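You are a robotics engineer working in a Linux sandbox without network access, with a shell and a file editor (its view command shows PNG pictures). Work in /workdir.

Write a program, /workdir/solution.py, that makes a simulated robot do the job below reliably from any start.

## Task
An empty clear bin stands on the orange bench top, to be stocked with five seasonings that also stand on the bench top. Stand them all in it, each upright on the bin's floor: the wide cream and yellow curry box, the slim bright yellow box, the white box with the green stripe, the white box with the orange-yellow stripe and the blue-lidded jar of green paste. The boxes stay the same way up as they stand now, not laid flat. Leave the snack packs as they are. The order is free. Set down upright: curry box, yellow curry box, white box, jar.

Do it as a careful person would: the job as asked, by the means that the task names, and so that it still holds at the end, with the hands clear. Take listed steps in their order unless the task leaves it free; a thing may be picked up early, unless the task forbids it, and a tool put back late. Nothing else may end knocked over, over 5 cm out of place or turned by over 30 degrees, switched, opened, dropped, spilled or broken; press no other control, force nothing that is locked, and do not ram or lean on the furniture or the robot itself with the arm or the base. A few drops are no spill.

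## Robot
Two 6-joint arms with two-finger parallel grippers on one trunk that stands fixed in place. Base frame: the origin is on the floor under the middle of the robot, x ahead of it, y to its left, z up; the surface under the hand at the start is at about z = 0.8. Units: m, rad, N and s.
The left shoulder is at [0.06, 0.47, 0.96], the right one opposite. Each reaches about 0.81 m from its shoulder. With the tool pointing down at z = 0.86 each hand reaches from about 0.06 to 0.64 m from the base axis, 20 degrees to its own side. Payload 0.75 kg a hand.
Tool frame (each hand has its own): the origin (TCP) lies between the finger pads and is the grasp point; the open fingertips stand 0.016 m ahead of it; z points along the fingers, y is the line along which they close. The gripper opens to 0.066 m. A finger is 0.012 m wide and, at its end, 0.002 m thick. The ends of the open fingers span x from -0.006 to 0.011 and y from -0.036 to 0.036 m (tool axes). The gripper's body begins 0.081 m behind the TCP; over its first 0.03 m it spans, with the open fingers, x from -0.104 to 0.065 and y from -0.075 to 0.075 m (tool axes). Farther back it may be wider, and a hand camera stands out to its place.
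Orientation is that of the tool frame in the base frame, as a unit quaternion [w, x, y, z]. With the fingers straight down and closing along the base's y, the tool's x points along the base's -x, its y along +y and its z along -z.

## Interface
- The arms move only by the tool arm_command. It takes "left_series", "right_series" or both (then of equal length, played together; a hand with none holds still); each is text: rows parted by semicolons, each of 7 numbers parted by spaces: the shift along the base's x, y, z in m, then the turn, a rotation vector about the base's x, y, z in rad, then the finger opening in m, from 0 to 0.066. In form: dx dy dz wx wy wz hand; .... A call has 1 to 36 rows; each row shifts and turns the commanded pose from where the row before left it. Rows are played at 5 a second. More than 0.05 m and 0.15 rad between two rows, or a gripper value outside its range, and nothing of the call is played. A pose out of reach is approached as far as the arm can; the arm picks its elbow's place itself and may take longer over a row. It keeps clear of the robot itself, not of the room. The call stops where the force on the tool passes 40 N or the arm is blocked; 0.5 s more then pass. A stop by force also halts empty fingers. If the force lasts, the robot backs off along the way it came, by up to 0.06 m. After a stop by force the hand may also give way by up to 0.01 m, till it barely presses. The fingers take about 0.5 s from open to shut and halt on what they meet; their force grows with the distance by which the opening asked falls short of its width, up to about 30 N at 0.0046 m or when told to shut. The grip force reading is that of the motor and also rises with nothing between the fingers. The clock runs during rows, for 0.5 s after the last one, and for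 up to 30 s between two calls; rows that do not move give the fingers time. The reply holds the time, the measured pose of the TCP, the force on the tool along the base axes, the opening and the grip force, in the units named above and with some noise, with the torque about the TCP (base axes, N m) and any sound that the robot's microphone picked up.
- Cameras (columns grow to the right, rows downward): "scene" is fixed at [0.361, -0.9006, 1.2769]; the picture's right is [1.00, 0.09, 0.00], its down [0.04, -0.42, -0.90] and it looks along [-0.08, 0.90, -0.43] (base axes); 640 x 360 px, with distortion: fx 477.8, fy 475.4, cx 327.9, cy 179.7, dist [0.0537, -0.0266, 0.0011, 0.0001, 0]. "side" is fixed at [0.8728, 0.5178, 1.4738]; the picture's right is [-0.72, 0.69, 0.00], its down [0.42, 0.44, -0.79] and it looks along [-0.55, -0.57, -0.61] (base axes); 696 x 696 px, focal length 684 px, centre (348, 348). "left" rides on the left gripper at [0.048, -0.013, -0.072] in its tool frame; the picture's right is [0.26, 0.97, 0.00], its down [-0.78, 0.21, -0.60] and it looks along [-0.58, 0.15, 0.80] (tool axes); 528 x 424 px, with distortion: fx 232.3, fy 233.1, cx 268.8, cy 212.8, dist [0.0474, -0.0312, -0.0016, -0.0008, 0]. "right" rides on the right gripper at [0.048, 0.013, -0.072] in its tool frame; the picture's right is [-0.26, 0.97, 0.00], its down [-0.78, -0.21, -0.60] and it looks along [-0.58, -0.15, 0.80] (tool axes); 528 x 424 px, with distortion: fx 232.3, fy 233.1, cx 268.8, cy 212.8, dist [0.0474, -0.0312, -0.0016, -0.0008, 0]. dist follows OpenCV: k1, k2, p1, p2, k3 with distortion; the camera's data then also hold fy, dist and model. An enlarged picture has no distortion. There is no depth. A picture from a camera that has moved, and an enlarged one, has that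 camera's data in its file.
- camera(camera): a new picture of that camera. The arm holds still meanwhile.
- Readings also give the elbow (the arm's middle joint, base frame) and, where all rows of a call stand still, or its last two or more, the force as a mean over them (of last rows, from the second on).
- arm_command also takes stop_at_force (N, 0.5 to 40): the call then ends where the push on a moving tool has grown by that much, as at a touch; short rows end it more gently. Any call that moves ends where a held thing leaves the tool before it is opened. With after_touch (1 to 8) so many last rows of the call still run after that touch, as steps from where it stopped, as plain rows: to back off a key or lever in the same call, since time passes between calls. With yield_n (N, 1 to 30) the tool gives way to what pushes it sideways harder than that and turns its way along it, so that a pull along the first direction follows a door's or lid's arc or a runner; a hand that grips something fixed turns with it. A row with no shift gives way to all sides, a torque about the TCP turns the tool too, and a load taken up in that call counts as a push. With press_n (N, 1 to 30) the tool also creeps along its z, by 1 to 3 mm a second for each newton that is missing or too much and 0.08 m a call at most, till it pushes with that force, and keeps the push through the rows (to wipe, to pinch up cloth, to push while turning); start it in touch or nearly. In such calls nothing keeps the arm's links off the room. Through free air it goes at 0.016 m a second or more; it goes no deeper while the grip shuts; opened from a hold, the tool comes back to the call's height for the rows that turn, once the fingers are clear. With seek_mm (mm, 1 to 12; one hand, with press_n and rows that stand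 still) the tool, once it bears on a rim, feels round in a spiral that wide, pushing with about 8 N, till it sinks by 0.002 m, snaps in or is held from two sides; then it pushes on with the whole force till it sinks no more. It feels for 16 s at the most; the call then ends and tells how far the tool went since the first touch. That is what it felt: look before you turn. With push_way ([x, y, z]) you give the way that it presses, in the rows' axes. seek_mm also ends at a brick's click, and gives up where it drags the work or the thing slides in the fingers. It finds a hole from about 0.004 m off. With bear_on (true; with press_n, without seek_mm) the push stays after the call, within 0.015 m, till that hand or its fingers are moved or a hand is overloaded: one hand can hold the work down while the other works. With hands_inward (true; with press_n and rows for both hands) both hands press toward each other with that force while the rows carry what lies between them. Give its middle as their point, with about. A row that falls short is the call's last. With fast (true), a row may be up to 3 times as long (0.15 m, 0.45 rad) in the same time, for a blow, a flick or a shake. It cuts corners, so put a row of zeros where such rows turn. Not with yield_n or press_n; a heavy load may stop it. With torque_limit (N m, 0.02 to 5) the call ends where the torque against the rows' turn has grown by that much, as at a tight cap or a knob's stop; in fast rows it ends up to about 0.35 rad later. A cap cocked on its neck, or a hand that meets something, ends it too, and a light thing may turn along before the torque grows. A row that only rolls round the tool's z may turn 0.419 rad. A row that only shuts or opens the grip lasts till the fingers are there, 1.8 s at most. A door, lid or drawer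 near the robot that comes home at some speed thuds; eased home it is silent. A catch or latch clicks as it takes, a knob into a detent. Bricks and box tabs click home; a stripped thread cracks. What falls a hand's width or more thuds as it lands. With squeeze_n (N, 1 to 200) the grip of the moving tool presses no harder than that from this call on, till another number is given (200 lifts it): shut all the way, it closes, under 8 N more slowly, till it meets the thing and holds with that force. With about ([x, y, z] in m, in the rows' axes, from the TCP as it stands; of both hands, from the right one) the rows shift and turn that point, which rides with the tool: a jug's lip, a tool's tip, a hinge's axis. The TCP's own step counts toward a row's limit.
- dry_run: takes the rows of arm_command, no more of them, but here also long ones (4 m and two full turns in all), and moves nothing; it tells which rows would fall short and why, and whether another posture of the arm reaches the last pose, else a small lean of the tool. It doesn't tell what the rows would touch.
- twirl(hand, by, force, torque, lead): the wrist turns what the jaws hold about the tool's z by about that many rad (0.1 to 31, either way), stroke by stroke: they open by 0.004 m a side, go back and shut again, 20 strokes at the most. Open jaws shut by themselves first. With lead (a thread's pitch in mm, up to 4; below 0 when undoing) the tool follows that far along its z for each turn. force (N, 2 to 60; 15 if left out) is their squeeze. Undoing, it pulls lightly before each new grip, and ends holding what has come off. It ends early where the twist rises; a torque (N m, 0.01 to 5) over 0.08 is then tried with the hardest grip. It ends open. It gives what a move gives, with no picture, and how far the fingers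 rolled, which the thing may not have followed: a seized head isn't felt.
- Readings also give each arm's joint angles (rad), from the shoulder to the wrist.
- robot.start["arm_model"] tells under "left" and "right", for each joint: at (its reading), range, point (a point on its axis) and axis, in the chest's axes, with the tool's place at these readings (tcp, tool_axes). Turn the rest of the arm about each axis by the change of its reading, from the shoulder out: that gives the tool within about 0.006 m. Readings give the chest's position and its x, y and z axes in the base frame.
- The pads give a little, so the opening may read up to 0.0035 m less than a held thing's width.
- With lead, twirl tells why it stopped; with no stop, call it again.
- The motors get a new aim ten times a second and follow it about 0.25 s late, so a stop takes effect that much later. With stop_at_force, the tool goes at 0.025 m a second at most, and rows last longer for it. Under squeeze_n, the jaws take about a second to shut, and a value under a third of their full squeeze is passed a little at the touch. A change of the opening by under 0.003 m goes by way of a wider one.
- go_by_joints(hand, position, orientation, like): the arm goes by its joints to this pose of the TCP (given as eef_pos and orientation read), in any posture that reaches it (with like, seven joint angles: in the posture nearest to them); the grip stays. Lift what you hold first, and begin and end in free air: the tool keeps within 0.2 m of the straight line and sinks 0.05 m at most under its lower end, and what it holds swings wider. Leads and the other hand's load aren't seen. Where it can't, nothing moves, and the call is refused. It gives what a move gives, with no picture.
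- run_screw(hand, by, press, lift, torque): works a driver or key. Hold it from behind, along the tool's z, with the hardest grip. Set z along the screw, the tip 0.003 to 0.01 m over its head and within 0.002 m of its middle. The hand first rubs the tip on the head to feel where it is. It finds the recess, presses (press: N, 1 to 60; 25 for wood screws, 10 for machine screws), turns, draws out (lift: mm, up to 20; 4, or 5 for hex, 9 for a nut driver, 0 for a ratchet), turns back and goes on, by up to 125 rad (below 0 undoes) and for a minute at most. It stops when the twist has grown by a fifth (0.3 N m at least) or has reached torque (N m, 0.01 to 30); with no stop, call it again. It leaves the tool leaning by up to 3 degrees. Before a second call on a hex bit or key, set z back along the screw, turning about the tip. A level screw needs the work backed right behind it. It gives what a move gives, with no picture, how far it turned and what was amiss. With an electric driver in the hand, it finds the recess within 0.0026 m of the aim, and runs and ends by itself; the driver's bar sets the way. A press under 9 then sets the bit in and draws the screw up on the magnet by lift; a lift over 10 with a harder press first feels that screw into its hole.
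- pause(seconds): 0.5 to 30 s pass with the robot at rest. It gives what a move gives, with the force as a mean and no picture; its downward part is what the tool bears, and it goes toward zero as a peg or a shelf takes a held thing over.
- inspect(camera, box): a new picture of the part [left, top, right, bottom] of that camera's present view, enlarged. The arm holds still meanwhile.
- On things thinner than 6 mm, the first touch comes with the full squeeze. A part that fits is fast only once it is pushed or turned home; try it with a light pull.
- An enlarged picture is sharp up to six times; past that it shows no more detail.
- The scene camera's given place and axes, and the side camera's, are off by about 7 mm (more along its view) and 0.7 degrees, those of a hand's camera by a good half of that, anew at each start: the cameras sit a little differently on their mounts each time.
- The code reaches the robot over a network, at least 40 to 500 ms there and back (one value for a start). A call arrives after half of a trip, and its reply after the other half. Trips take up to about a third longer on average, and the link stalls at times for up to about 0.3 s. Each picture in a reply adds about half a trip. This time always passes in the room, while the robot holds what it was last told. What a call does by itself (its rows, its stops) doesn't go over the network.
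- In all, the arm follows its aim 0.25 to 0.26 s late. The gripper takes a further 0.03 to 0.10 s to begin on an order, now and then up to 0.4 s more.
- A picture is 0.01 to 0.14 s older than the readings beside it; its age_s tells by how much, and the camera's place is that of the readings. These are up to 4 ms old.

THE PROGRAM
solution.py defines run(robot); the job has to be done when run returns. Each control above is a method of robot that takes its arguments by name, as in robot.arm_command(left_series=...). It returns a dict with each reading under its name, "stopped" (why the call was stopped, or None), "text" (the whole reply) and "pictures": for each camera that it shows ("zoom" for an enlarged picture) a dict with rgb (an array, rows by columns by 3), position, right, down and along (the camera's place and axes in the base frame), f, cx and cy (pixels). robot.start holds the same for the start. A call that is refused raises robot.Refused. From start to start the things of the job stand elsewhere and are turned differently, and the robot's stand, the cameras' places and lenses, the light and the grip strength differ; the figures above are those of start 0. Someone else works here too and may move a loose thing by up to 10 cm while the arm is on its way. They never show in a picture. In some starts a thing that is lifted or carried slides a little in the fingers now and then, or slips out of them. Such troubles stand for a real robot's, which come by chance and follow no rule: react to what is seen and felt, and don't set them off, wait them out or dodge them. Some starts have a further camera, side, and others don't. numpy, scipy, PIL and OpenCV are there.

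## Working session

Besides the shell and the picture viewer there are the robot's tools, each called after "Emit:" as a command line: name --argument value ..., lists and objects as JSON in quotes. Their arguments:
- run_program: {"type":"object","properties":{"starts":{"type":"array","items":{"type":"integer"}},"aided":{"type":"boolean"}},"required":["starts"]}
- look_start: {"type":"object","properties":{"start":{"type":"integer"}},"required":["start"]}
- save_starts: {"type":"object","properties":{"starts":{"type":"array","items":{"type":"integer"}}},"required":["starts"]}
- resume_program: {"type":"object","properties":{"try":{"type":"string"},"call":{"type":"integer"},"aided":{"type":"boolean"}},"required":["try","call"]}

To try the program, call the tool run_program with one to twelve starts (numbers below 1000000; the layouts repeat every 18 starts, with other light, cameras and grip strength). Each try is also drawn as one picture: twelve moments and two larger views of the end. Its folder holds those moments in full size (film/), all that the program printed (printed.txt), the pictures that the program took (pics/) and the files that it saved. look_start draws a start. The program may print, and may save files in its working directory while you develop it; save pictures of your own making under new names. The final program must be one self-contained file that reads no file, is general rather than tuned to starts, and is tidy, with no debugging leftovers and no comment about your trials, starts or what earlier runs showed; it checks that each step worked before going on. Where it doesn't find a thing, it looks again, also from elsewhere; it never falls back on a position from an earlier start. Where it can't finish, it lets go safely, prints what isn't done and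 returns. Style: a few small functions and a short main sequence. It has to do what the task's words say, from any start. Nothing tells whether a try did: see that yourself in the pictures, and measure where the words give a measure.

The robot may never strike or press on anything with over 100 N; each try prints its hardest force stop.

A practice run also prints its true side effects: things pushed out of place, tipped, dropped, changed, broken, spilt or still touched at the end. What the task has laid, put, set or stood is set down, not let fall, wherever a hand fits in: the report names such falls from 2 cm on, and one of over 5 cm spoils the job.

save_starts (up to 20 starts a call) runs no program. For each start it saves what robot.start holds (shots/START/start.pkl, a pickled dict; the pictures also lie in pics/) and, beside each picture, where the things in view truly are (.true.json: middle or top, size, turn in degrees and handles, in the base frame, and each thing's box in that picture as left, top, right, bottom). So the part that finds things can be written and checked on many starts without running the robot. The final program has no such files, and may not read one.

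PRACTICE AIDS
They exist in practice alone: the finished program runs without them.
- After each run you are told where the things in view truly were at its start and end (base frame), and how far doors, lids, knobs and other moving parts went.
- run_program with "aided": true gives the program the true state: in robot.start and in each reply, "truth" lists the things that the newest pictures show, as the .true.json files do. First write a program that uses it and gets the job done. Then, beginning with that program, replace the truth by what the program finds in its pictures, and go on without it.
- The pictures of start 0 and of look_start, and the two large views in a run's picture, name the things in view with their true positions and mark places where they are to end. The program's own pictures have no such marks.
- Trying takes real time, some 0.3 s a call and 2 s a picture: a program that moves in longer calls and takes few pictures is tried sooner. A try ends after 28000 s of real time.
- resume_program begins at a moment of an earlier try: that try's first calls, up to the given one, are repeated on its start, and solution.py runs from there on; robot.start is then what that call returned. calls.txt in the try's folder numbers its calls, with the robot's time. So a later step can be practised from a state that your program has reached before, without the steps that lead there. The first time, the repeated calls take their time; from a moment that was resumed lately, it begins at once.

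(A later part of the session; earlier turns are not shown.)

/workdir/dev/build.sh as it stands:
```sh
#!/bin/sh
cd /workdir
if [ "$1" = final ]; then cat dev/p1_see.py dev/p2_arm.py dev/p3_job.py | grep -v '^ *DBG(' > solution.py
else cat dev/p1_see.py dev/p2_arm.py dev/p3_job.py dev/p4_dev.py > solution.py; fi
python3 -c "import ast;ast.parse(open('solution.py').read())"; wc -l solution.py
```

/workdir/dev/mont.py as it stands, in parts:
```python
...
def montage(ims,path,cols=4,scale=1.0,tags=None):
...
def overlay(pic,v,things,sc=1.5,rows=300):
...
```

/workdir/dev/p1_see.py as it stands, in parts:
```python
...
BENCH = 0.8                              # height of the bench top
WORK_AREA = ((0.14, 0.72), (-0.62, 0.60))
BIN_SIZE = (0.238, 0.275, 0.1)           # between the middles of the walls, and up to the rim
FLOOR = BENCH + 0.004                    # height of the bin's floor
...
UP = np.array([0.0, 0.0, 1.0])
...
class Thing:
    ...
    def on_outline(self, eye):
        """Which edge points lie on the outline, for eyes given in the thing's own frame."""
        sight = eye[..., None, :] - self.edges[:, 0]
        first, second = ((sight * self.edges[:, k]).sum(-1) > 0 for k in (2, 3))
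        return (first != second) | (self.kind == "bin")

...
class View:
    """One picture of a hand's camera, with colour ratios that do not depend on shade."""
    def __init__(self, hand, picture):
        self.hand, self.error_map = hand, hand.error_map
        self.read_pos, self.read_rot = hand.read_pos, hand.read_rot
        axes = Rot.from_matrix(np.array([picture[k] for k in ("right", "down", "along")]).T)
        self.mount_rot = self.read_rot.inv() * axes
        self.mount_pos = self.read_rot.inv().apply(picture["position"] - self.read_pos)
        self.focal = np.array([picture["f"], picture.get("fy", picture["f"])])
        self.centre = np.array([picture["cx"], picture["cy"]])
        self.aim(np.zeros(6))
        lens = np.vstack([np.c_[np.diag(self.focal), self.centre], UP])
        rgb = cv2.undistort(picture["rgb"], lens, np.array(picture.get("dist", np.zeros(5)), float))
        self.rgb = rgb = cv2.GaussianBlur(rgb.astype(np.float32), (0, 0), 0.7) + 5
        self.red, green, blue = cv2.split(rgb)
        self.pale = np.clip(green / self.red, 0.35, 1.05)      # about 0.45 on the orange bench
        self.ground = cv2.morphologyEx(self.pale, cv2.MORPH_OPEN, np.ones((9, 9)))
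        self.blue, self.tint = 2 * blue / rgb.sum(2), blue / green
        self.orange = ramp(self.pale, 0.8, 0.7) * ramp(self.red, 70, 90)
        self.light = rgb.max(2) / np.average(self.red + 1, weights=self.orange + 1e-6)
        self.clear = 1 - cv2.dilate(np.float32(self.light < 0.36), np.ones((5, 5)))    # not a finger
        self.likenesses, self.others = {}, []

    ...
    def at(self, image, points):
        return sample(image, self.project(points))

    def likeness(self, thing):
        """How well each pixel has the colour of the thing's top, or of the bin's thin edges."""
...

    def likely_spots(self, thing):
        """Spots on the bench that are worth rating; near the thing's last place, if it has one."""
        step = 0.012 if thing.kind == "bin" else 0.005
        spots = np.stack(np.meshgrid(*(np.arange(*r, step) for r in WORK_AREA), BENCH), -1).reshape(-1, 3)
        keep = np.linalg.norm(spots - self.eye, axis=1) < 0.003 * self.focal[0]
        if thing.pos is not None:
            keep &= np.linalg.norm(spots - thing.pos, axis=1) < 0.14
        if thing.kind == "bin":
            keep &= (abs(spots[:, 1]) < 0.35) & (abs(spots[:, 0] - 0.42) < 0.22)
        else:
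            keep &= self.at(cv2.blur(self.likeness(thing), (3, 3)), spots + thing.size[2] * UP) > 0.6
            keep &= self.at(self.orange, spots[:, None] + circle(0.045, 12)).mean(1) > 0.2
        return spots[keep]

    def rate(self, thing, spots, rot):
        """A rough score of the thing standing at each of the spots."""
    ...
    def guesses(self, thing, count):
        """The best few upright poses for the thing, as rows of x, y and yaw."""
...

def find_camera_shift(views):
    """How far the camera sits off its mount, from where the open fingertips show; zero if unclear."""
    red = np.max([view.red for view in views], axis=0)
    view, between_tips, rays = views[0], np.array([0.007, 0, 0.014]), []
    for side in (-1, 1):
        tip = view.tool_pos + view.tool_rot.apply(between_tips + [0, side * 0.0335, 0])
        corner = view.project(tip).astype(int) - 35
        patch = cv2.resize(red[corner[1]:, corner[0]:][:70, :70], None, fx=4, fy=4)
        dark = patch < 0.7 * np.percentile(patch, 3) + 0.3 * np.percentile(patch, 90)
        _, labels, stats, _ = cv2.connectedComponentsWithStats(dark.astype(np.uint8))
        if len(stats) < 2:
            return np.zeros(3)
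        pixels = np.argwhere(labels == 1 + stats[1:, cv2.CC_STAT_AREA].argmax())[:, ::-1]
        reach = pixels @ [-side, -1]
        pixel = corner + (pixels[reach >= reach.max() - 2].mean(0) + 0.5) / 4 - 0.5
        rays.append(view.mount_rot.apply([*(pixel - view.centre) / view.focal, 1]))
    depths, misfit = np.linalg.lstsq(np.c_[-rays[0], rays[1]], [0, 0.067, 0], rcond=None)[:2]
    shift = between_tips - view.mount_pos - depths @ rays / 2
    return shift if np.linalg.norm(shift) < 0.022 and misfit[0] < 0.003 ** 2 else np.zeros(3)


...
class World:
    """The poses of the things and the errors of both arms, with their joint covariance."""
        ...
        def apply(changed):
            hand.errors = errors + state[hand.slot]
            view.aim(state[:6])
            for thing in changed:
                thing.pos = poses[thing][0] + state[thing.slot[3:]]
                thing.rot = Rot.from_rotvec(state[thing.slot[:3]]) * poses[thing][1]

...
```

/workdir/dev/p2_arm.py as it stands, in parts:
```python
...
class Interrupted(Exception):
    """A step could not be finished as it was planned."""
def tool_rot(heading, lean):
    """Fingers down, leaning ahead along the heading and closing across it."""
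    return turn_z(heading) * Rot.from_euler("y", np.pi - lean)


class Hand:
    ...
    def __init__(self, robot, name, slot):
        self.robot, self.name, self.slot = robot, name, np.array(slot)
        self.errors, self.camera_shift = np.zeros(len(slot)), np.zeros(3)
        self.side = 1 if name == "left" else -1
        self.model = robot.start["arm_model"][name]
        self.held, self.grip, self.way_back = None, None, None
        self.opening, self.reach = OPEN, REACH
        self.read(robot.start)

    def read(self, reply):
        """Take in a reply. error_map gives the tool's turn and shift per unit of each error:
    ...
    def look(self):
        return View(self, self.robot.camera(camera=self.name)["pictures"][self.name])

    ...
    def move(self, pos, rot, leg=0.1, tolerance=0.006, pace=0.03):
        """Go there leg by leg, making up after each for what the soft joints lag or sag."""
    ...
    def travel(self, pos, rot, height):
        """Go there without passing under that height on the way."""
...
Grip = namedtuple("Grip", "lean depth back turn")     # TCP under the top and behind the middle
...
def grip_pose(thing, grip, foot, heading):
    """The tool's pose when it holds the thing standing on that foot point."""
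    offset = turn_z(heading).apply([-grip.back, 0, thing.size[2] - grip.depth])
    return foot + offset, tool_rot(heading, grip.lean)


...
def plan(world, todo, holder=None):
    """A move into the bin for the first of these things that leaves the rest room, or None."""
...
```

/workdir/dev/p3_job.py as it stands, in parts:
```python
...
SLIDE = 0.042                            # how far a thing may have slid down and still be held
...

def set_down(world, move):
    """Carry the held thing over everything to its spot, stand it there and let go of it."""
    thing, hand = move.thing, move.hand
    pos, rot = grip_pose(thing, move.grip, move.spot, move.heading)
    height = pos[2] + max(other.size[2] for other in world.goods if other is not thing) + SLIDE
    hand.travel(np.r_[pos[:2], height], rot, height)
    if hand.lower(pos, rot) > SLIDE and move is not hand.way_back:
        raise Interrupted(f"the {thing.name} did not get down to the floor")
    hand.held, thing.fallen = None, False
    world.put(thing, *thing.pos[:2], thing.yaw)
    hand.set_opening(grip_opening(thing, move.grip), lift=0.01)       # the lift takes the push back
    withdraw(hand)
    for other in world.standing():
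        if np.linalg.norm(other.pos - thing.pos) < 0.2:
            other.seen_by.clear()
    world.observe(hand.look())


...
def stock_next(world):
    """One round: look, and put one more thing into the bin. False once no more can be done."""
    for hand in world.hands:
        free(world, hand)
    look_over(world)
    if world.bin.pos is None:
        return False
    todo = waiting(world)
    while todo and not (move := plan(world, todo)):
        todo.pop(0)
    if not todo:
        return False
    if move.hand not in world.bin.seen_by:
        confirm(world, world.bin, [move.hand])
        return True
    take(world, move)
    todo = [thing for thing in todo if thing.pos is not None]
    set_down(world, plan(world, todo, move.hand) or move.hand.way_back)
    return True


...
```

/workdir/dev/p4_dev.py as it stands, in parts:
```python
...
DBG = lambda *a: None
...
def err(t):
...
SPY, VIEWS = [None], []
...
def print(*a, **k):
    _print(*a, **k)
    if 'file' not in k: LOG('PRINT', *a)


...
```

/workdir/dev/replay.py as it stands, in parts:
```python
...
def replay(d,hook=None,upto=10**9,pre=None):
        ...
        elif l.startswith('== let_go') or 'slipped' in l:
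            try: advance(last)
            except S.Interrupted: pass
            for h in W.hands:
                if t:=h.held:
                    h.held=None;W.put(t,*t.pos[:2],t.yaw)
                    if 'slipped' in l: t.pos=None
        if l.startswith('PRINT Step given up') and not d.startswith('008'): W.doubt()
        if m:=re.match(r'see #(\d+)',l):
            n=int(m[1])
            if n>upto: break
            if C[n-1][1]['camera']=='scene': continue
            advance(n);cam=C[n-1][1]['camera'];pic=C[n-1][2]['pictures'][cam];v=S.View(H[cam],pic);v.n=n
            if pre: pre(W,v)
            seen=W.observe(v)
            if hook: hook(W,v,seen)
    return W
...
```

```bash
cd /workdir; python3 - <<'E'
def edit(p,pairs):
    s=open(p).read()
    for a,b in pairs:
        assert s.count(a)==1,a
        s=s.replace(a,b)
    open(p,'w').write(s)
edit('dev/p1_see.py',[('''        self.rgb = rgb = cv2.GaussianBlur(rgb.astype(np.float32), (0, 0), 0.7) + 5
''','''        self.rgb = rgb = cv2.GaussianBlur(np.float32(rgb * hand.colour_gains), (0, 0), 0.7) + 5
'''),('''# about 0.45 on the orange bench''','''# low on the orange bench'''),
('''def find_camera_shift(views):''','''def white_balance(rgb):
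    """Gains that take a camera's warm or cool cast out, judged by the orange of the bench."""
    red, green, blue = cv2.split(cv2.blur(rgb, (3, 3)) + 5.0)
    bench = (green < 0.8 * red) & (blue < 0.7 * green) & (red > 70)
    cast = np.percentile((green / red)[bench], 25) / BENCH_ORANGE if bench.any() else 1.0
    return cast ** np.array([1, 0, -0.55])


def find_camera_shift(views):'''),
('''WORK_AREA = ''','''BENCH_ORANGE = 0.54                      # its green/red ratio
WORK_AREA = ''')])
edit('dev/p2_arm.py',[('''        self.side = 1 if''','''        self.colour_gains = white_balance(robot.start["pictures"][name]["rgb"])
        self.side = 1 if''')])
E
dev/build.sh
cat > dev/held.py <<'E'
import os;os.environ['OMP_NUM_THREADS']=os.environ['OPENBLAS_NUM_THREADS']='1'
import sys;sys.path[:0]=['/workdir','/workdir/dev']
import pickle,re,types,numpy as np,cv2,solution as S
from mont import *
def samples(d):
    st,C=pickle.load(open(f'runs/{d}/log.pkl','rb'));txt=open(f'runs/{d}/log.txt').read()
    W=S.World(types.SimpleNamespace(start=st));H={h.name:h for h in W.hands};S.SPY[0]=types.SimpleNamespace(calls=[])
    for h,m in zip(W.hands,re.findall(r'shift (.*)',txt)):
        if m!='None': h.camera_shift=np.array(m.strip('[]').split(),float)/1e3
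    for m in re.finditer(r'held #(\d+) (..)\((-?\d+),(-?\d+),(-?\d+).*\[(.*)\]',txt):
        n=int(m[1]);cam=C[n-1][1]['camera'];h=H[cam];r=[c[2] for c in C[:n] if c[0]=='arm_command'][-1]
        g=np.array(m[6].split(),float);t=[t for t in W.goods if t.name[:2]==m[2]][0]
        h.held,h.grip=t,S.Grip(np.radians(g[0]),g[1]/1e3,g[2]/1e3,np.pi/2 if m[2]=='sl' and r[cam+'_finger_gap']>.037 else 0);h.read(r)
        pic=C[n-1][2]['pictures'][cam];yield n,t,S.View(h,pic),int(m[5]),pic
if __name__=='__main__':
  for d in sys.argv[1:]:
    out=[]
    for n,t,v,z,pic in samples(d):
        s=np.arange(-30,31)*.001;sc=v.rate(t,t.pos-s[:,None]*S.UP,t.rot)
        out.append('%s%d/%d(%.2f)'%(t.name[:2],round(s@sc**6/(sc**6).sum()*1e3),z,sc.max()))
    print(d,*out)
E
python3 dev/held.py 007_start{1,2,3,4,5,6}
```

```text
1126 solution.py
007_start1 cu1/-2(0.51) cu0/-3(0.41) cu2/-2(0.40) cu4/1(0.40) cu1/-2(0.47) fi3/0(0.59) fi7/-1(0.37) fi8/4(0.54) fi11/4(0.51) fi7/3(0.50) se3/-2(0.54) se8/-2(0.42) se6/-3(0.40) se1/-2(0.44) se1/-2(0.44) sl1/1(0.29) sl13/-1(0.32) sl4/3(0.30) sl8/7(0.33) sl10/6(0.24) ja3/-1(0.68) ja1/-2(0.72) ja4/-1(0.65) ja2/-1(0.65) ja2/0(0.62)
007_start2 cu-1/-1(0.44) cu-1/-1(0.28) cu7/-2(0.14) cu3/-2(0.25) cu3/-2(0.30) fi3/-1(0.69) fi5/-2(0.46) fi9/-2(0.63) fi4/-1(0.61) fi3/-2(0.67) se9/0(0.79) se8/0(0.77) se9/1(0.74) se9/1(0.76) se8/0(0.77) sl18/-1(0.41) sl21/-1(0.41) sl9/0(0.27) sl0/0(0.45) sl0/0(0.26) ja-3/-2(0.60) ja2/1(0.42) ja3/1(0.51) ja1/1(0.57) ja1/1(0.59)
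007_start3 cu1/2(0.27) cu-9/4(0.14) cu10/8(0.10) cu-9/8(0.21) cu8/4(0.25) cu7/5(0.12) cu6/5(0.17) cu1/5(0.26) cu0/4(0.24) fi4/-1(0.59) fi6/-1(0.64) fi8/2(0.58) fi9/2(0.55) fi5/0(0.61) se7/-3(0.63) se8/4(0.55) se19/13(0.56) se20/13(0.41) se16/8(0.40) se16/9(0.57) se14/8(0.56) se18/10(0.40)
007_start4 cu2/0(0.44) cu6/0(0.24) cu5/0(0.21) cu4/0(0.45) cu3/-1(0.46) fi6/-1(0.55) fi9/-1(0.47) fi5/-3(0.51) fi8/-3(0.52) fi6/-3(0.53) se2/-2(0.50) se4/-2(0.30) se6/-2(0.51) se8/-2(0.46) se6/-2(0.51) sl4/1(0.48) sl4/1(0.41) sl2/2(0.34) sl3/1(0.27) sl2/2(0.21) ja0/-2(0.71) ja2/-2(0.40) ja0/-3(0.66) ja1/-3(0.64) ja-2/-5(0.62) ja2/-2(0.66) ja0/-3(0.68) ja1/-2(0.66)
007_start5 cu0/0(0.78) cu2/-1(0.58) cu3/0(0.33) cu2/0(0.55) cu1/-1(0.51) fi2/0(0.56) fi4/0(0.41) fi11/0(0.33) fi5/5(0.45) fi5/4(0.39) se1/1(0.47) se1/0(0.38) se-11/0(0.33) se-1/0(0.35) se-2/0(0.33) sl17/-1(0.25) sl16/-1(0.32) sl15/-1(0.32) sl17/-1(0.21) sl15/-1(0.15) ja-1/-1(0.28) ja-1/-1(0.44) ja-2/-1(0.24) ja-1/-1(0.31) ja-1/-1(0.32)
007_start6 cu4/0(0.29) cu5/4(0.20) cu6/4(0.22) cu4/2(0.43) cu5/2(0.45) fi6/0(0.50) fi9/1(0.50) fi6/-4(0.32) fi4/-3(0.51) fi3/-3(0.51) se5/-3(0.54) se14/2(0.52) se13/4(0.44) se8/3(0.61) se7/2(0.63) se9/2(0.46) se11/2(0.45) se9/3(0.59) se6/2(0.61) sl17/0(0.27) sl19/0(0.37) sl16/-2(0.22) sl15/-2(0.17) sl17/-1(0.19) ja-1/0(0.60) ja0/0(0.68) ja1/-3(0.65) ja1/-3(0.61) ja1/-3(0.65)
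```

```bash
cd /workdir; cat > dev/held2.py <<'E'
from held import *
import itertools
def scan(v,t,margin,side,s):
    outline=t.on_outline(t.rot.inv().apply(v.eye-t.pos))
    e=t.edges[t.on_rim&outline]@t.rot.as_matrix().T;like=v.likeness(t);m=margin*(e[:,2]+e[:,3]);best=[]
    for dy in side:
        P=t.pos+e[:,0]-s[:,None,None]*S.UP+v.tool_rot.apply([0,dy,0])
        best.append((v.at(like,P-m)-v.at(like,P+m)).mean(1))
    return np.max(best,0)
if __name__=='__main__':
  L=[(d,n,t.name[:2],__import__('copy').copy(t),v,z,pic) for d in sys.argv[1:] for n,t,v,z,pic in samples(d)]
  s=np.arange(-30,31)*.001
  for margin,side in itertools.product((.001,.0015,.0025),([0],[-.002,0,.002])):
    E={}
    for d,n,k,t,v,z,pic in L:
        sc=scan(v,t,margin,side,s);w=np.maximum(sc,0)**6+1e-12;E.setdefault(k,[]).append((s@w/w.sum()*1e3-z,sc.max()))
    print(margin,len(side),*['%s %s sc%.2f|'%(k,np.percentile(np.array(e)[:,0],[0,10,50,90,100]).round().astype(int),np.array(e)[:,1].min()) for k,e in E.items()])
E
python3 dev/held2.py 007_start{1,2,3,4,5,6}
```

```text
0.001 1 cu [-22  -9   0   3  10] sc0.11| fi [-3 -1  1  6  7] sc0.42| se [-4  0  4  7 11] sc0.35| sl [-3 -1  2 14 18] sc0.30| ja [-2 -1  0  1  3] sc0.37|
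0.001 3 cu [-22  -9   0   2   3] sc0.14| fi [-1  0  1  6  8] sc0.46| se [-1  0  3  6  7] sc0.45| sl [-3 -1  1 14 17] sc0.33| ja [-3 -2  0  1  2] sc0.43|
0.0015 1 cu [-20  -5   0   1   3] sc0.13| fi [-2 -1  2  5  7] sc0.48| se [-2  0  3  6  7] sc0.46| sl [-3 -1  2 14 23] sc0.28| ja [-2 -2  0  1  4] sc0.35|
0.0015 3 cu [-19 -10   0   1   3] sc0.14| fi [-2 -1  1  5  6] sc0.48| se [-1  0  3  5  7] sc0.49| sl [-3 -1  3 13 14] sc0.38| ja [-3 -2  0  1  3] sc0.44|
0.0025 1 cu [-19  -7  -1   1   3] sc0.12| fi [-3 -1  2  5  5] sc0.53| se [-2  1  4  5  7] sc0.59| sl [-3 -1  6 13 15] sc0.41| ja [-3 -3  0  2  4] sc0.44|
0.0025 3 cu [-19  -7   0   1   3] sc0.19| fi [-2 -1  2  4  5] sc0.56| se [-2  0  3  5  7] sc0.60| sl [-3 -1  5 13 14] sc0.52| ja [-3 -3  0  2  7] sc0.47|
```

```bash
cd /workdir; cat > dev/held3.py <<'E'
from held2 import *
import copy
ims=[];tags=[];s=np.arange(-30,31)*.001
for d in sys.argv[1:]:
    done=set()
    for n,t,v,z,pic in samples(d):
        sc=scan(v,t,.0015,[0],s);w=np.maximum(sc,0)**6+1e-12;e=s@w/w.sum()*1e3-z
        if abs(e)>6.5 and t.name not in done:
            done.add(t.name);ims+=[overlay(pic,v,[t],1,424),np.uint8(v.likeness(t)*255)];tags+=['%s #%d e%d z%d l%d d%d'%(d[4:],n,e,z,np.degrees(v.hand.grip.lean),v.hand.grip.depth*1e3),'']
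montage(ims[:16],'dev/m.png',4,.7,tags)
E
python3 dev/held3.py 007_start{1,2,3,4,5,6}
```

```text
(no output)
```

View /workdir/dev/m.png

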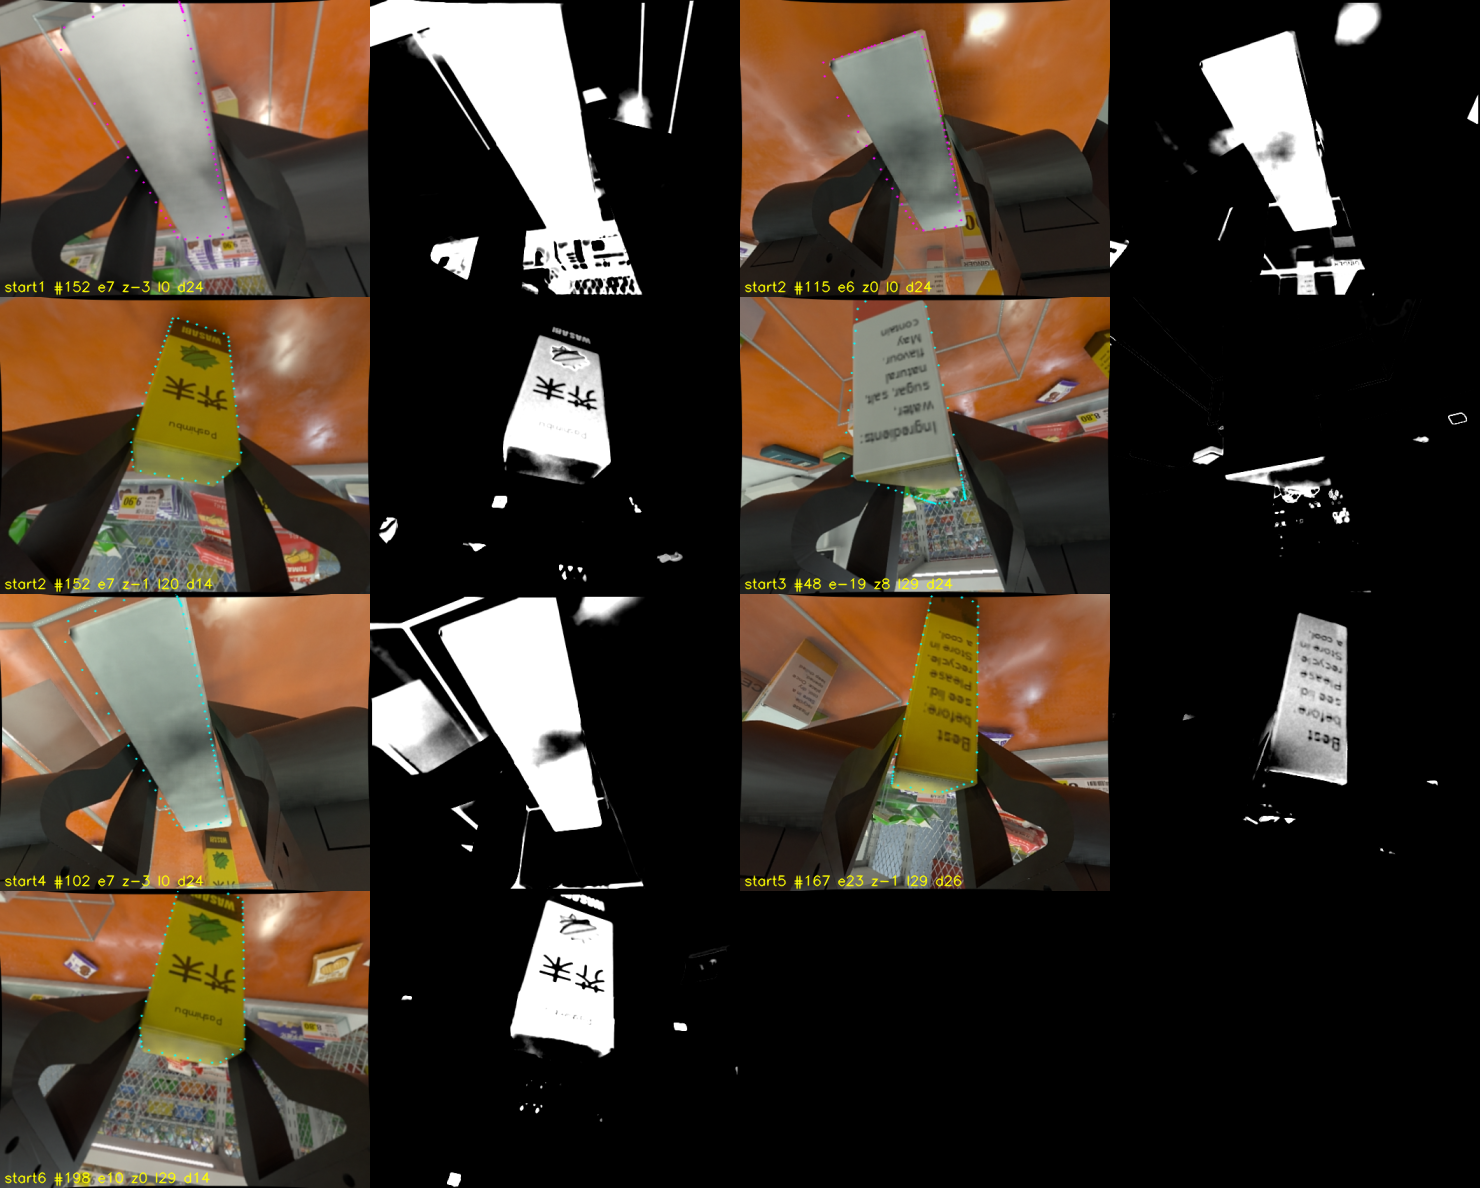

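```bash
cd /workdir; python3 - <<'E'
def edit(p,pairs):
    s=open(p).read()
    for a,b in pairs:
        assert s.count(a)==1,a
        s=s.replace(a,b)
    open(p,'w').write(s)
edit('dev/p1_see.py',[('''    def likely_spots(self, thing):''','''    def shows_slid(self, thing, most):
        """Whether the top of a held thing shows more than that far below where it was gripped."""
        outline = thing.on_outline(thing.rot.inv().apply(self.eye - thing.pos))
        edges, like = thing.edges[thing.on_rim & outline] @ thing.rot.as_matrix().T, self.likeness(thing)
        slides = np.arange(0, most + 0.02, 0.001)
        points = thing.pos + edges[:, 0] - slides[:, None, None] * UP
        margin = 0.002 * (edges[:, 2] + edges[:, 3])
        scores = (self.at(like, points - margin) - self.at(like, points + margin)).mean(1)
        DBG(thing.name, 'slid', scores.argmax(), round(scores[slides > most].max(), 2), round(scores[slides <= most].max(), 2))
        return scores[slides > most].max() > scores[slides <= most].max() + 0.05

    def likely_spots(self, thing):''')])
edit('dev/p3_job.py',[('''def set_down(world, move):
    """Carry the held thing over everything to its spot, stand it there and let go of it."""
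    thing, hand = move.thing, move.hand
    pos, rot = grip_pose(thing, move.grip, move.spot, move.heading)
    height = pos[2] + max(other.size[2] for other in world.goods if other is not thing) + SLIDE
    hand.travel(np.r_[pos[:2], height], rot, height)
''','''def carry_height(world, hand):
    """The height of the TCP at which the held thing clears all others, even after a slide."""
    tallest = max(other.size[2] for other in world.goods if other is not hand.held)
    return FLOOR + tallest + SLIDE + hand.held.size[2] - hand.grip.depth


def lift(world, hand):
    """Raise the held thing, and look on the way up that it still sits between the pads."""
    pos, rot = hand.pose
    for height in np.linspace(pos[2], carry_height(world, hand), 5)[1:]:
        hand.move(np.r_[pos[:2], height], rot, tolerance=0.04)
        if hand.look().shows_slid(hand.held, hand.grip.depth + 0.002):
            raise Interrupted(f"the {hand.held.name} slid to the fingertips")


def set_down(world, move):
    """Carry the held thing over everything to its spot, stand it there and let go of it."""
    thing, hand = move.thing, move.hand
    pos, rot = grip_pose(thing, move.grip, move.spot, move.heading)
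    if np.linalg.norm((move.spot - thing.pos)[:2]) > 0.02 or np.cos(move.heading - move.grip.turn - thing.yaw) < 0.98:
        hand.travel(np.r_[pos[:2], carry_height(world, hand)], rot, carry_height(world, hand))
'''),('''    set_down(world, plan(world, todo, move.hand) or move.hand.way_back)
''','''    move = plan(world, todo, move.hand) or move.hand.way_back
    lift(world, move.hand)
    set_down(world, move)
''')])
E
dev/build.sh; grep -v "^  #\|move res\|in hand" runs/013_start53/log.txt | cut -c1-130 | sed -n 1,34p
```

```text
1154 solution.py
shift [0.4 1.2 0.4]
see #7 l: cu(-4,-19,0,-3)
see #9 l: sl(-7,-10,0,-3)
see #11 l: sl(3,-3,0,-2) fi(-14,58,0,-5) ja(1,-2,0)
see #13 l: cu(1,1,0,0) sl(3,-1,0,-2) ja(1,0,0) bi(0,0,0,0)
shift [-2.2  4.3 -4.6]
see #18 r: fi(-23,56,0,-5) se(10,7,0,-2)
see #22 r: 
see #24 r: cu(-1,1,0,-1) bi(-9,1,1,2)
see #26 r: se(-1,0,0,0) sl(-6,-4,1,-5) ja(-5,-3,0) bi(-5,-1,1,1)
plan cu l l30 d36 b0 t0 c0.23 @314,-102 h261|fi r l0 d20 b0 t0 c0.55 @400,-114 h351|se r l10 d36 b0 t0 c0.52 @425,-33 h81|sl l l10
== take 
see #33 l: cu(0,-1,0,-2)
see #36 l: cu(-1,-2,0,-2)
plan cu l l30 d36 b0 t0 c0.05 @313,-103 h261|fi r l0 d20 b0 t0 c0.55 @400,-115 h351|se r l10 d36 b0 t0 c0.52 @424,-34 h81|sl l l10
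== set_down 
== let_go cu(-9,-5,9,-1) res [-0.9 -2.2  7.8]
see #58 l: cu(-5,0,0,-1) fi(-17,55,-3,-7) se(-4,1,1,-1)
== confirm bi
see #66 r: cu(-4,1,1,-1) sl(-4,-2,0,-4) ja(-4,-2,0) bi(-4,-1,1,0)
plan fi r l0 d36 b0 t0 c0.22 @414,-116 h351|se r l10 d36 b0 t0 c0.19 @414,-31 h81|sl l l10 d38 b0 t0 c0.18 @343,3 h261|ja l l10 d7
== take 
see #71 r: cu(-4,2,1,0) se(-5,0,1,0) sl(-4,-2,1,-4) ja(-5,-1,0) bi(-5,-1,1,0)
PRINT Step given up: the first white box is not where it was
== confirm cu
see #78 r: cu(-4,2,1,-1) sl(-5,0,0,-4) ja(-5,2,0) bi(-5,-1,1,0)
== confirm fi
see #80 r: se(-3,0,0,0) bi(-5,0,0,1) fi(-2,0,0,0)
plan fi r l20 d12 b20 t0 c1.59 @413,-116 h351|se r l10 d36 b0 t0 c0.22 @413,-31 h81|sl l l10 d38 b0 t0 c0.19 @342,3 h261|ja l l10 
== take 
see #86 r: cu(-4,1,1,1) fi(-3,0,1,0) se(-4,-1,1,0) sl(-5,0,0,-1) ja(-6,1,0) bi(-4,-1,0,1)
see #89 r: cu(-4,1,1,1) fi(-3,-1,1,0) ja(-6,1,0)
plan fi r l20 d12 b20 t0 c0.02 @402,-115 h351|se r l10 d36 b0 t0 c0.18 @414,-32 h81|sl l l10 d38 b0 t0 c0.22 @343,2 h261|ja l l10 
== set_down 
```

```bash
cd /workdir; python3 dev/replay.py 013_start53 11 18 26 58 71 80 2>&1 | cut -c1-220
```

```text
  ev cu[0. 0. 0. 0.] sl[1.  1.  1.  0.9]
    slim yellow box track left 1 1.0 1.0 1.0 8.7
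    first white box [ 0.34  -0.29   1.702] 1 1 0.89 0.88 0.96 0.78
    first white box [0.595 0.445 1.44 ] 1 1 0.92 0.63 0.82 0.76
    first white box [ 0.335 -0.265  1.702] 1 1 0.89 0.91 0.96 0.78
    second white box [0.595 0.445 1.44 ] 1 1 0.92 0.63 0.82 0.76
    jar [0.375 0.175 0.   ] 1 1 1.0 1.0 1.0 1.0
    jar [0.36  0.195 0.   ] 1 1 1.0 0.57 0.41 1.0
    bin [ 0.356 -0.08   1.396] 1 1 0.43 0.99 1.0 1.0
    bin [ 0.308 -0.068  1.396] 1 1 0.41 0.63 1.0 1.0
11 l sl(3,-3,0,-2) fi(-14,58,0,-5) ja(1,-2,0)
  ev cu[0. 0. 0. 0.] fi[0.47 0.67 0.75 0.26] sl[0.   0.   0.   0.35] ja[0. 0. 0. 1.] bi[0.44 0.65 1.   1.  ]
    first white box track right 1 0.47 0.67 0.75 48.0
    bin track right 1 0.42 0.61 1.0 51.9
    bin [ 0.368 -0.044  1.466] 1 1 0.41 0.65 1.0 1.0
    bin [ 0.344 -0.032  3.072] 1 1 0.35 0.56 1.0 1.0
    second white box [ 0.285 -0.29   2.487] 1 1 1.0 1.0 1.0 0.84
18 r fi(-23,56,0,-5) se(10,8,0,-2)
  ev cu[0.   0.   0.   0.25] fi[0.82 0.52 0.55 0.84] se[1.   0.84 1.   0.95] sl[1.   1.   0.92 1.  ] ja[0.68 0.79 0.76 1.  ] bi[0.74 0.86 1.   1.  ]
    first white box track right 1 0.82 0.52 0.55 4.8
    second white box track right 1 1.0 0.84 1.0 4.6
    slim yellow box track right 1 1.0 1.0 0.92 5.4
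    jar track right 1 0.68 0.79 0.77 5.2
    bin track right 1 0.73 0.89 1.0 4.2
26 r se(-1,0,0,0) sl(-6,-4,1,-5) ja(-5,-3,0) bi(-5,-1,1,1)
  ev cu[1.   1.   1.   0.84] fi[0.92 0.63 0.96 0.91] se[0.84 0.88 1.   0.66] sl[0.   0.   0.   0.35] ja[0. 0. 0. 1.] bi[0.23 1.   1.   1.  ]
    curry box track left 1 1.0 1.0 1.0 57.0
    first white box track left 1 0.92 0.63 0.96 5.4
    second white box track left 1 0.84 0.88 1.0 5.0
    bin track left 1 0.23 1.0 1.0 4.4
58 l cu(-4,0,0,-1) fi(-16,54,-3,-7) se(-4,1,1,-1)
  ev cu[1.   1.   1.   0.92] fi[0.82 0.26 0.6  0.88] se[0.5  1.   1.   0.29] sl[1.   1.   0.94 0.88] ja[0.96 0.93 0.99 1.  ] bi[0.4 0.9 1.  1. ]
    curry box track right 1 1.0 1.0 1.0 4.5
    second white box track right 1 0.5 1.0 1.0 4.6
    slim yellow box track right 1 1.0 1.0 0.94 5.5
    jar track right 1 0.96 0.93 0.99 5.5
    bin track right 1 0.4 0.9 1.0 4.6
    first white box [ 0.365 -0.315  1.833] 1 1 0.63 0.96 1.0 0.6
    first white box [ 0.36  -0.275  1.702] 1 1 0.84 0.5 0.63 0.93
71 r cu(-4,2,1,0) se(-5,0,1,0) sl(-4,-2,1,-4) ja(-5,-1,0) bi(-4,-1,1,0)
  ev cu[0.25 0.27 1.   0.5 ] fi[0.82 0.45 0.6  0.79] se[0.87 1.   1.   0.71] sl[0. 0. 0. 0.] ja[0.25 0.   0.   1.  ] bi[0.41 0.94 1.   1.  ]
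    curry box track right 1 0.23 0.5 1.0 3.4
    first white box track right 1 0.82 0.48 0.6 56.9
    second white box track right 1 0.87 1.0 1.0 57.0
    bin track right 1 0.41 0.94 1.0 3.5
    first white box [ 0.365 -0.32   1.702] 1 1 1.0 1.0 1.0 1.0
80 r se(-3,0,0,0) bi(-4,0,0,1) fi(-2,0,0,0)
```

View /workdir/dev/m.png

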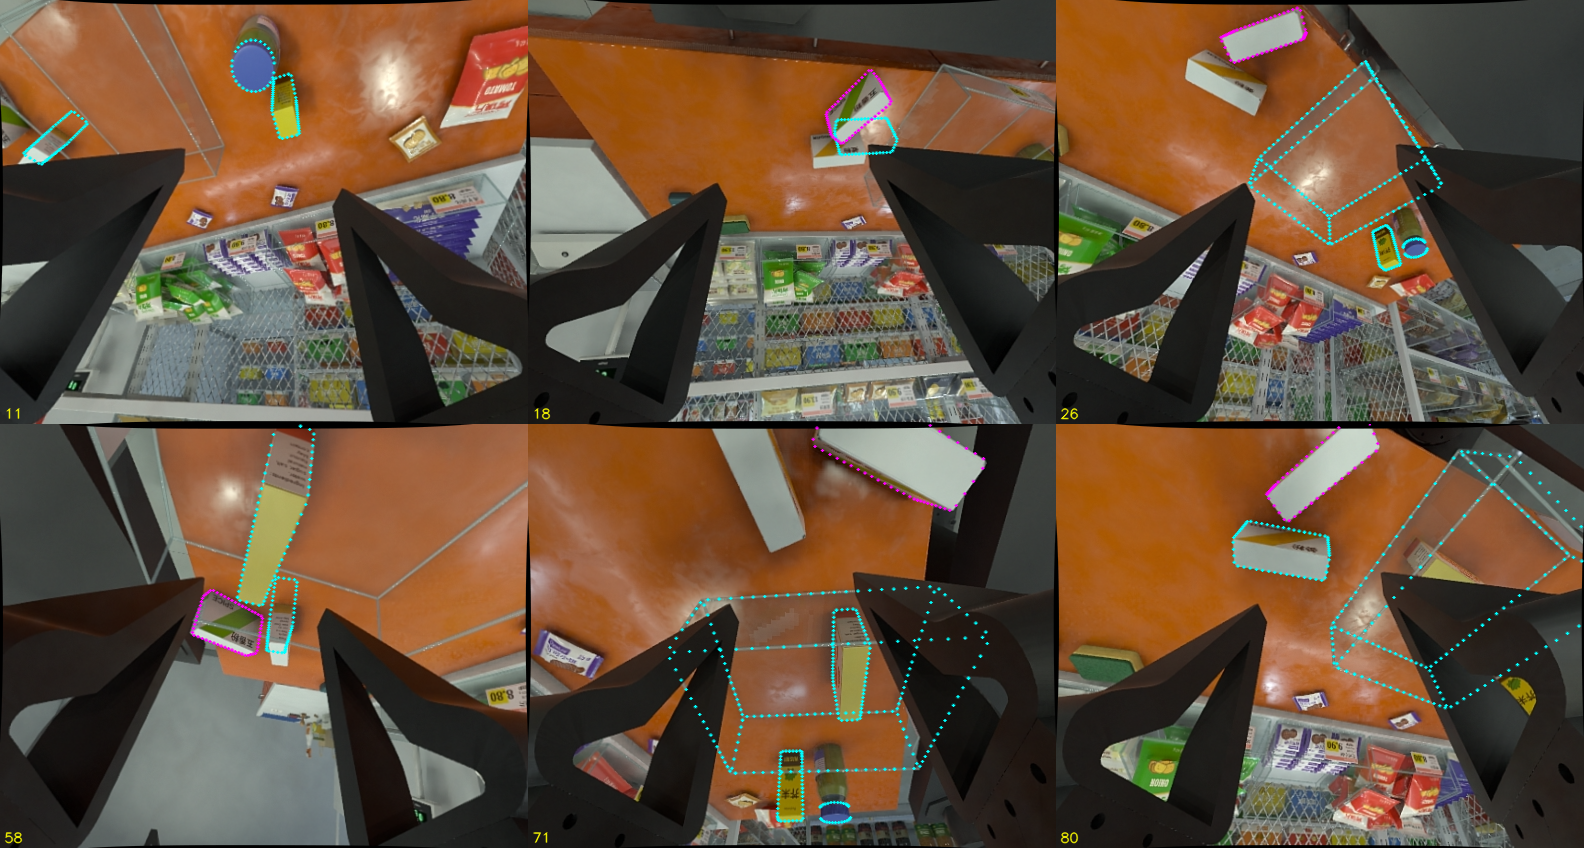

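```bash
cd /workdir; cat > dev/finds.py <<'E'
"""Every sighting in replayed runs: new or tracked, distance, and error less that of the picture's other things."""
import sys;sys.path[:0]=['/workdir','/workdir/dev']
from replay import *
old=S.World.search;NEW=set()
def search(W,v,t):
    g=old(W,v,t)
    if g is not None: NEW.add(t)
    return g
S.World.search=search
for d in sys.argv[1:]:
    R=[]
    def hook(W,v,seen):
        for t in seen:
            m=re.search(r'\((-?\d+),(-?\d+)',S.err(t))
            if m: R.append((d,v.n,t.name[:2],t in NEW,np.linalg.norm(t.pos-v.eye),np.hypot(int(m[1]),int(m[2]))))
        NEW.clear()
    replay(d,hook);pickle.dump(R,open(f'/tmp/finds_{d}.pkl','wb'))
E
python3 - <<'E'
import sys;sys.path[:0]=['/workdir','/workdir/dev']
from replay import *
def pre(W,v):
    if v.n==26:
        t=W.goods[1];print(t.pos,W.goods[2].pos,np.round(v.guesses(t,12),3))
replay('013_start53',None,26,pre)
E
rm -f /tmp/finds_*; L=$(ls runs | grep "^01[013]" | grep -v 013_start50); time (echo $L | xargs -n 3 -P 2 python3 dev/finds.py)
cat > dev/finds2.py <<'E'
import pickle,glob,numpy as np
R=sum((pickle.load(open(f,'rb')) for f in glob.glob('/tmp/finds_*')),[])
for new in(True,False):
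  for lo,hi in((0,.3),(.3,.4),(.4,.46),(.46,.52),(.52,.58),(.58,.64),(.64,2)):
    e=np.array([r[5] for r in R if r[3]==new and lo<=r[4]<hi and r[2]!='bi']);print(new,lo,len(e),(e>30).sum(),(e>45).sum())
print([(r[0][4:],r[1],r[2],r[3],round(r[4],2),round(r[5])) for r in R if r[5]>40]);print(len(R))
E
python3 dev/finds2.py | sed 's/np.float64//g'
```

```text
[ 0.34349373 -0.25776807  0.7995226 ] [ 0.2855648  -0.29586815  0.7998071 ] [[ 0.275 -0.29   2.618]
 [ 0.365 -0.3    1.702]
 [ 0.295 -0.305  2.487]
 [ 0.32  -0.315  2.618]
 [ 0.255 -0.275  2.487]
 [ 0.345 -0.33   2.618]
 [ 0.34  -0.285  0.524]
 [ 0.37  -0.305  2.225]
 [ 0.36  -0.275  1.833]
 [ 0.37  -0.325  1.702]
 [ 0.235 -0.26   2.487]
 [ 0.355 -0.3    1.178]]
True 0 2 0 0
True 0.3 7 1 0
True 0.4 7 0 0
True 0.46 73 3 0
True 0.52 51 2 0
True 0.58 18 4 2
True 0.64 27 4 1
False 0 599 0 0
False 0.3 583 1 1
False 0.4 245 0 0
False 0.46 430 0 0
False 0.52 131 1 1
False 0.58 93 0 0
False 0.64 155 0 0
[('start54', 9, 'sl', True, (0.58), 44), ('start54', 11, 'cu', True, (0.54), 42), ('start48', 8, 'ja', True, (0.5), 45), ('start27', 17, 'se', True, (0.61), 52), ('start53', 11, 'fi', True, (0.67), 60), ('start53', 18, 'fi', False, (0.54), 61), ('start53', 58, 'fi', False, (0.38), 56), ('start9', 13, 'se', True, (0.62), 52)]
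2881
real	6m29.096s
user	11m29.032s
sys	0m8.223s
```

```bash
cd /workdir; cat > dev/perturb.py <<'E'
"""Replays runs with spoilt pictures; counts the close checks that still see their thing, and what the survey finds."""
import sys;sys.path[:0]=['/workdir','/workdir/dev']
import replay as RP
from replay import *
rng=np.random.default_rng(0)
P={'none':lambda a:a,'dark':lambda a:a*.6,'bright':lambda a:a*1.45,'warm':lambda a:a*[1.15,.95,.8],'cool':lambda a:a*[.83,1,1.15],'green':lambda a:a*[.92,1.05,.9],'magenta':lambda a:a*[1.05,.92,1.08],
   'blue+':lambda a:a*[1,1,1.15],'blue-':lambda a:a*[1,1,.86],'blur':lambda a:cv2.GaussianBlur(a,(0,0),1.5),'noise':lambda a:a+rng.normal(0,7,a.shape),'grey':lambda a:a*.75+.25*a.mean(2,keepdims=True),'vivid':lambda a:a*1.25-.25*a.mean(2,keepdims=True)}
load=pickle.load
for name in sys.argv[1].split(','):
  def spoilt(f):
    st,C=load(f)
    for r in [st]+[c[2] for c in C]:
        for pic in (r.get('pictures') or {}).values(): pic['rgb']=np.uint8(np.clip(P[name](np.float32(pic['rgb'])),0,255))
    return st,C
  RP.pickle=types.SimpleNamespace(load=spoilt);miss=[];n=0;found=[];tot=0
  for d in sys.argv[2:]:
    want={};cur=None;first=None
    for l in open(f'runs/{d}/log.txt'):
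        if l.startswith('plan') and l[5:9]!='None': nm=l[5:7]
        if l.startswith('=='): cur=nm if 'take' in l else None
        if (m:=re.match(r'see #(\d+)',l)):
            if cur: want[int(m[1])]=cur
            if not want: first=int(m[1])
    def hook(W,v,seen):
        global n,tot
        tot+=len(seen)
        if v.n==first: found.append(sum(t.pos is not None for t in W.things))
        if v.n in want:
            n+=1;k=want[v.n]
            if not any(t.name[:2] in(('fi','se') if k in('fi','se') else (k,)) for t in seen): miss.append(f'{d[9:]}#{v.n}{k}')
    replay(d,hook)
  print(name,'survey',found,'sightings',tot,'missed',len(miss),'of',n,*miss,flush=True)
E
R="013_start48 013_start52 013_start57"
(python3 dev/perturb.py none,dark,bright,warm,cool,green,magenta $R > /tmp/a.txt 2>&1 &  python3 dev/perturb.py blue+,blue-,blur,noise,grey,vivid $R > /tmp/b.txt 2>&1; python3 dev/perturb.py none 013_start50 >> /tmp/b.txt;  wait); cat /tmp/a.txt /tmp/b.txt
```

```text
none survey [6, 6, 6] sightings 213 missed 0 of 30
dark survey [6, 6, 6] sightings 215 missed 0 of 30
bright survey [6, 6, 6] sightings 208 missed 0 of 30
warm survey [6, 6, 6] sightings 213 missed 0 of 30
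cool survey [6, 6, 6] sightings 215 missed 0 of 30
green survey [3, 4, 4] sightings 126 missed 17 of 30 48#34cu 48#37cu 48#71fi 48#75fi 48#103se 48#107se 52#67fi 52#95se 52#98se 52#170ja 52#173ja 57#72fi 57#76fi 57#102se 57#106se 57#172ja 57#176ja
magenta survey [4, 4, 4] sightings 122 missed 17 of 30 48#71fi 48#75fi 48#103se 48#107se 52#27cu 52#30cu 52#63fi 52#67fi 52#95se 52#98se 57#43cu 57#72fi 57#76fi 57#102se 57#106se 57#141sl 57#144sl
blue+ survey [6, 6, 6] sightings 207 missed 0 of 30
blue- survey [4, 6, 6] sightings 195 missed 2 of 30 48#71fi 48#75fi
blur survey [6, 5, 5] sightings 183 missed 0 of 30
noise survey [6, 6, 6] sightings 216 missed 0 of 30
grey survey [6, 6, 5] sightings 189 missed 2 of 30 57#141sl 57#144sl
vivid survey [6, 6, 6] sightings 214 missed 0 of 30
none survey [6] sightings 668 missed 0 of 18
```

```bash
cd /workdir; python3 - <<'E'
import pickle,glob,numpy as np,cv2
np.set_printoptions(precision=3,suppress=True,linewidth=150)
def meas(rgb):
    r,g,b=cv2.split(cv2.blur(rgb,(3,3))+5.);m=(g<.8*r)&(b<.7*g)&(r>70);cast=np.percentile((g/r)[m],25)/.54
    p=g/r/cast;out=[cast]
    for lo,hi in((.6,.66),(.66,.74),(.74,.82)):
        k=(p>lo)&(p<hi)&(r>100);out.append(np.median((b/g)[k]))
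    return out
X=[];Y=[]
for f in sorted(glob.glob('/tmp/col_*.pkl')):
    R=pickle.load(open(f,'rb'));st,_=pickle.load(open('runs/%s/log.pkl'%f[9:-4],'rb'))
    for h,L in R.items():
        c=[c for n,row,_ in L for kk,c in row.items() if kk in('fi','se') and c[1]>90]
        if len(c)>1: X.append(meas(st['pictures'][h]['rgb']));Y.append(np.median([x[2]/x[1] for x in c]))
X=np.log(X);Y=np.log(Y);print(Y.std())
for j in range(4):
    p=np.polyfit(X[:,j],Y,1);print(j,p,(Y-np.polyval(p,X[:,j])).std(),X[:,j].std())
A=[];N=[]
for f in glob.glob('shots/*/start.pkl'):
    st=pickle.load(open(f,'rb'))
    for h in('left','right'): A.append(meas(st['pictures'][h]['rgb']));N.append(f.split('/')[1]+h[0])
A=np.array(A);print(np.percentile(A,[0,1,5,50,95,99,100],axis=0))
for j in(2,3):
  res=A[:,j]*A[:,0]**-.55;o=np.argsort(res);print([(N[i],A[i,[0,j]].round(2).tolist()) for i in o[[0,1,2,-3,-2,-1]]],np.log(res).std())
print([(N[i],A[i].round(2).tolist()) for i in np.argsort(A[:,0])[:3]])
E
```

```text
0.01685923
0 [ 0.527 -0.063] 0.012407818166438373 0.02167545413026809
1 [0.453 0.139] 0.011147563342223391 0.027889660924835406
2 [0.499 0.086] 0.012182872411075848 0.023348264153290676
3 [0.719 0.085] 0.010336946148919147 0.018530072334955343
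[[0.816 0.574 0.667 0.732]
 [0.916 0.585 0.703 0.771]
 [0.953 0.603 0.719 0.789]
 [0.998 0.639 0.754 0.821]
 [1.044 0.675 0.798 0.859]
 [1.063 0.684 0.81  0.878]
 [1.094 0.718 0.851 0.938]]
[('137r', [0.96, 0.7]), ('166r', [0.98, 0.71]), ('114r', [0.99, 0.71]), ('148r', [1.07, 0.84]), ('144l', [0.98, 0.81]), ('0l', [0.99, 0.85])] 0.02862115908686401
[('166r', [0.98, 0.77]), ('114r', [0.99, 0.78]), ('4r', [1.04, 0.8]), ('116l', [0.97, 0.87]), ('148r', [1.07, 0.94]), ('0l', [0.99, 0.91])] 0.02119430412964214
[('50l', [0.82, 0.57, 0.67, 0.73]), ('188r', [0.82, 0.58, 0.67, 0.73]), ('190l', [0.9, 0.6, 0.72, 0.78])]
```

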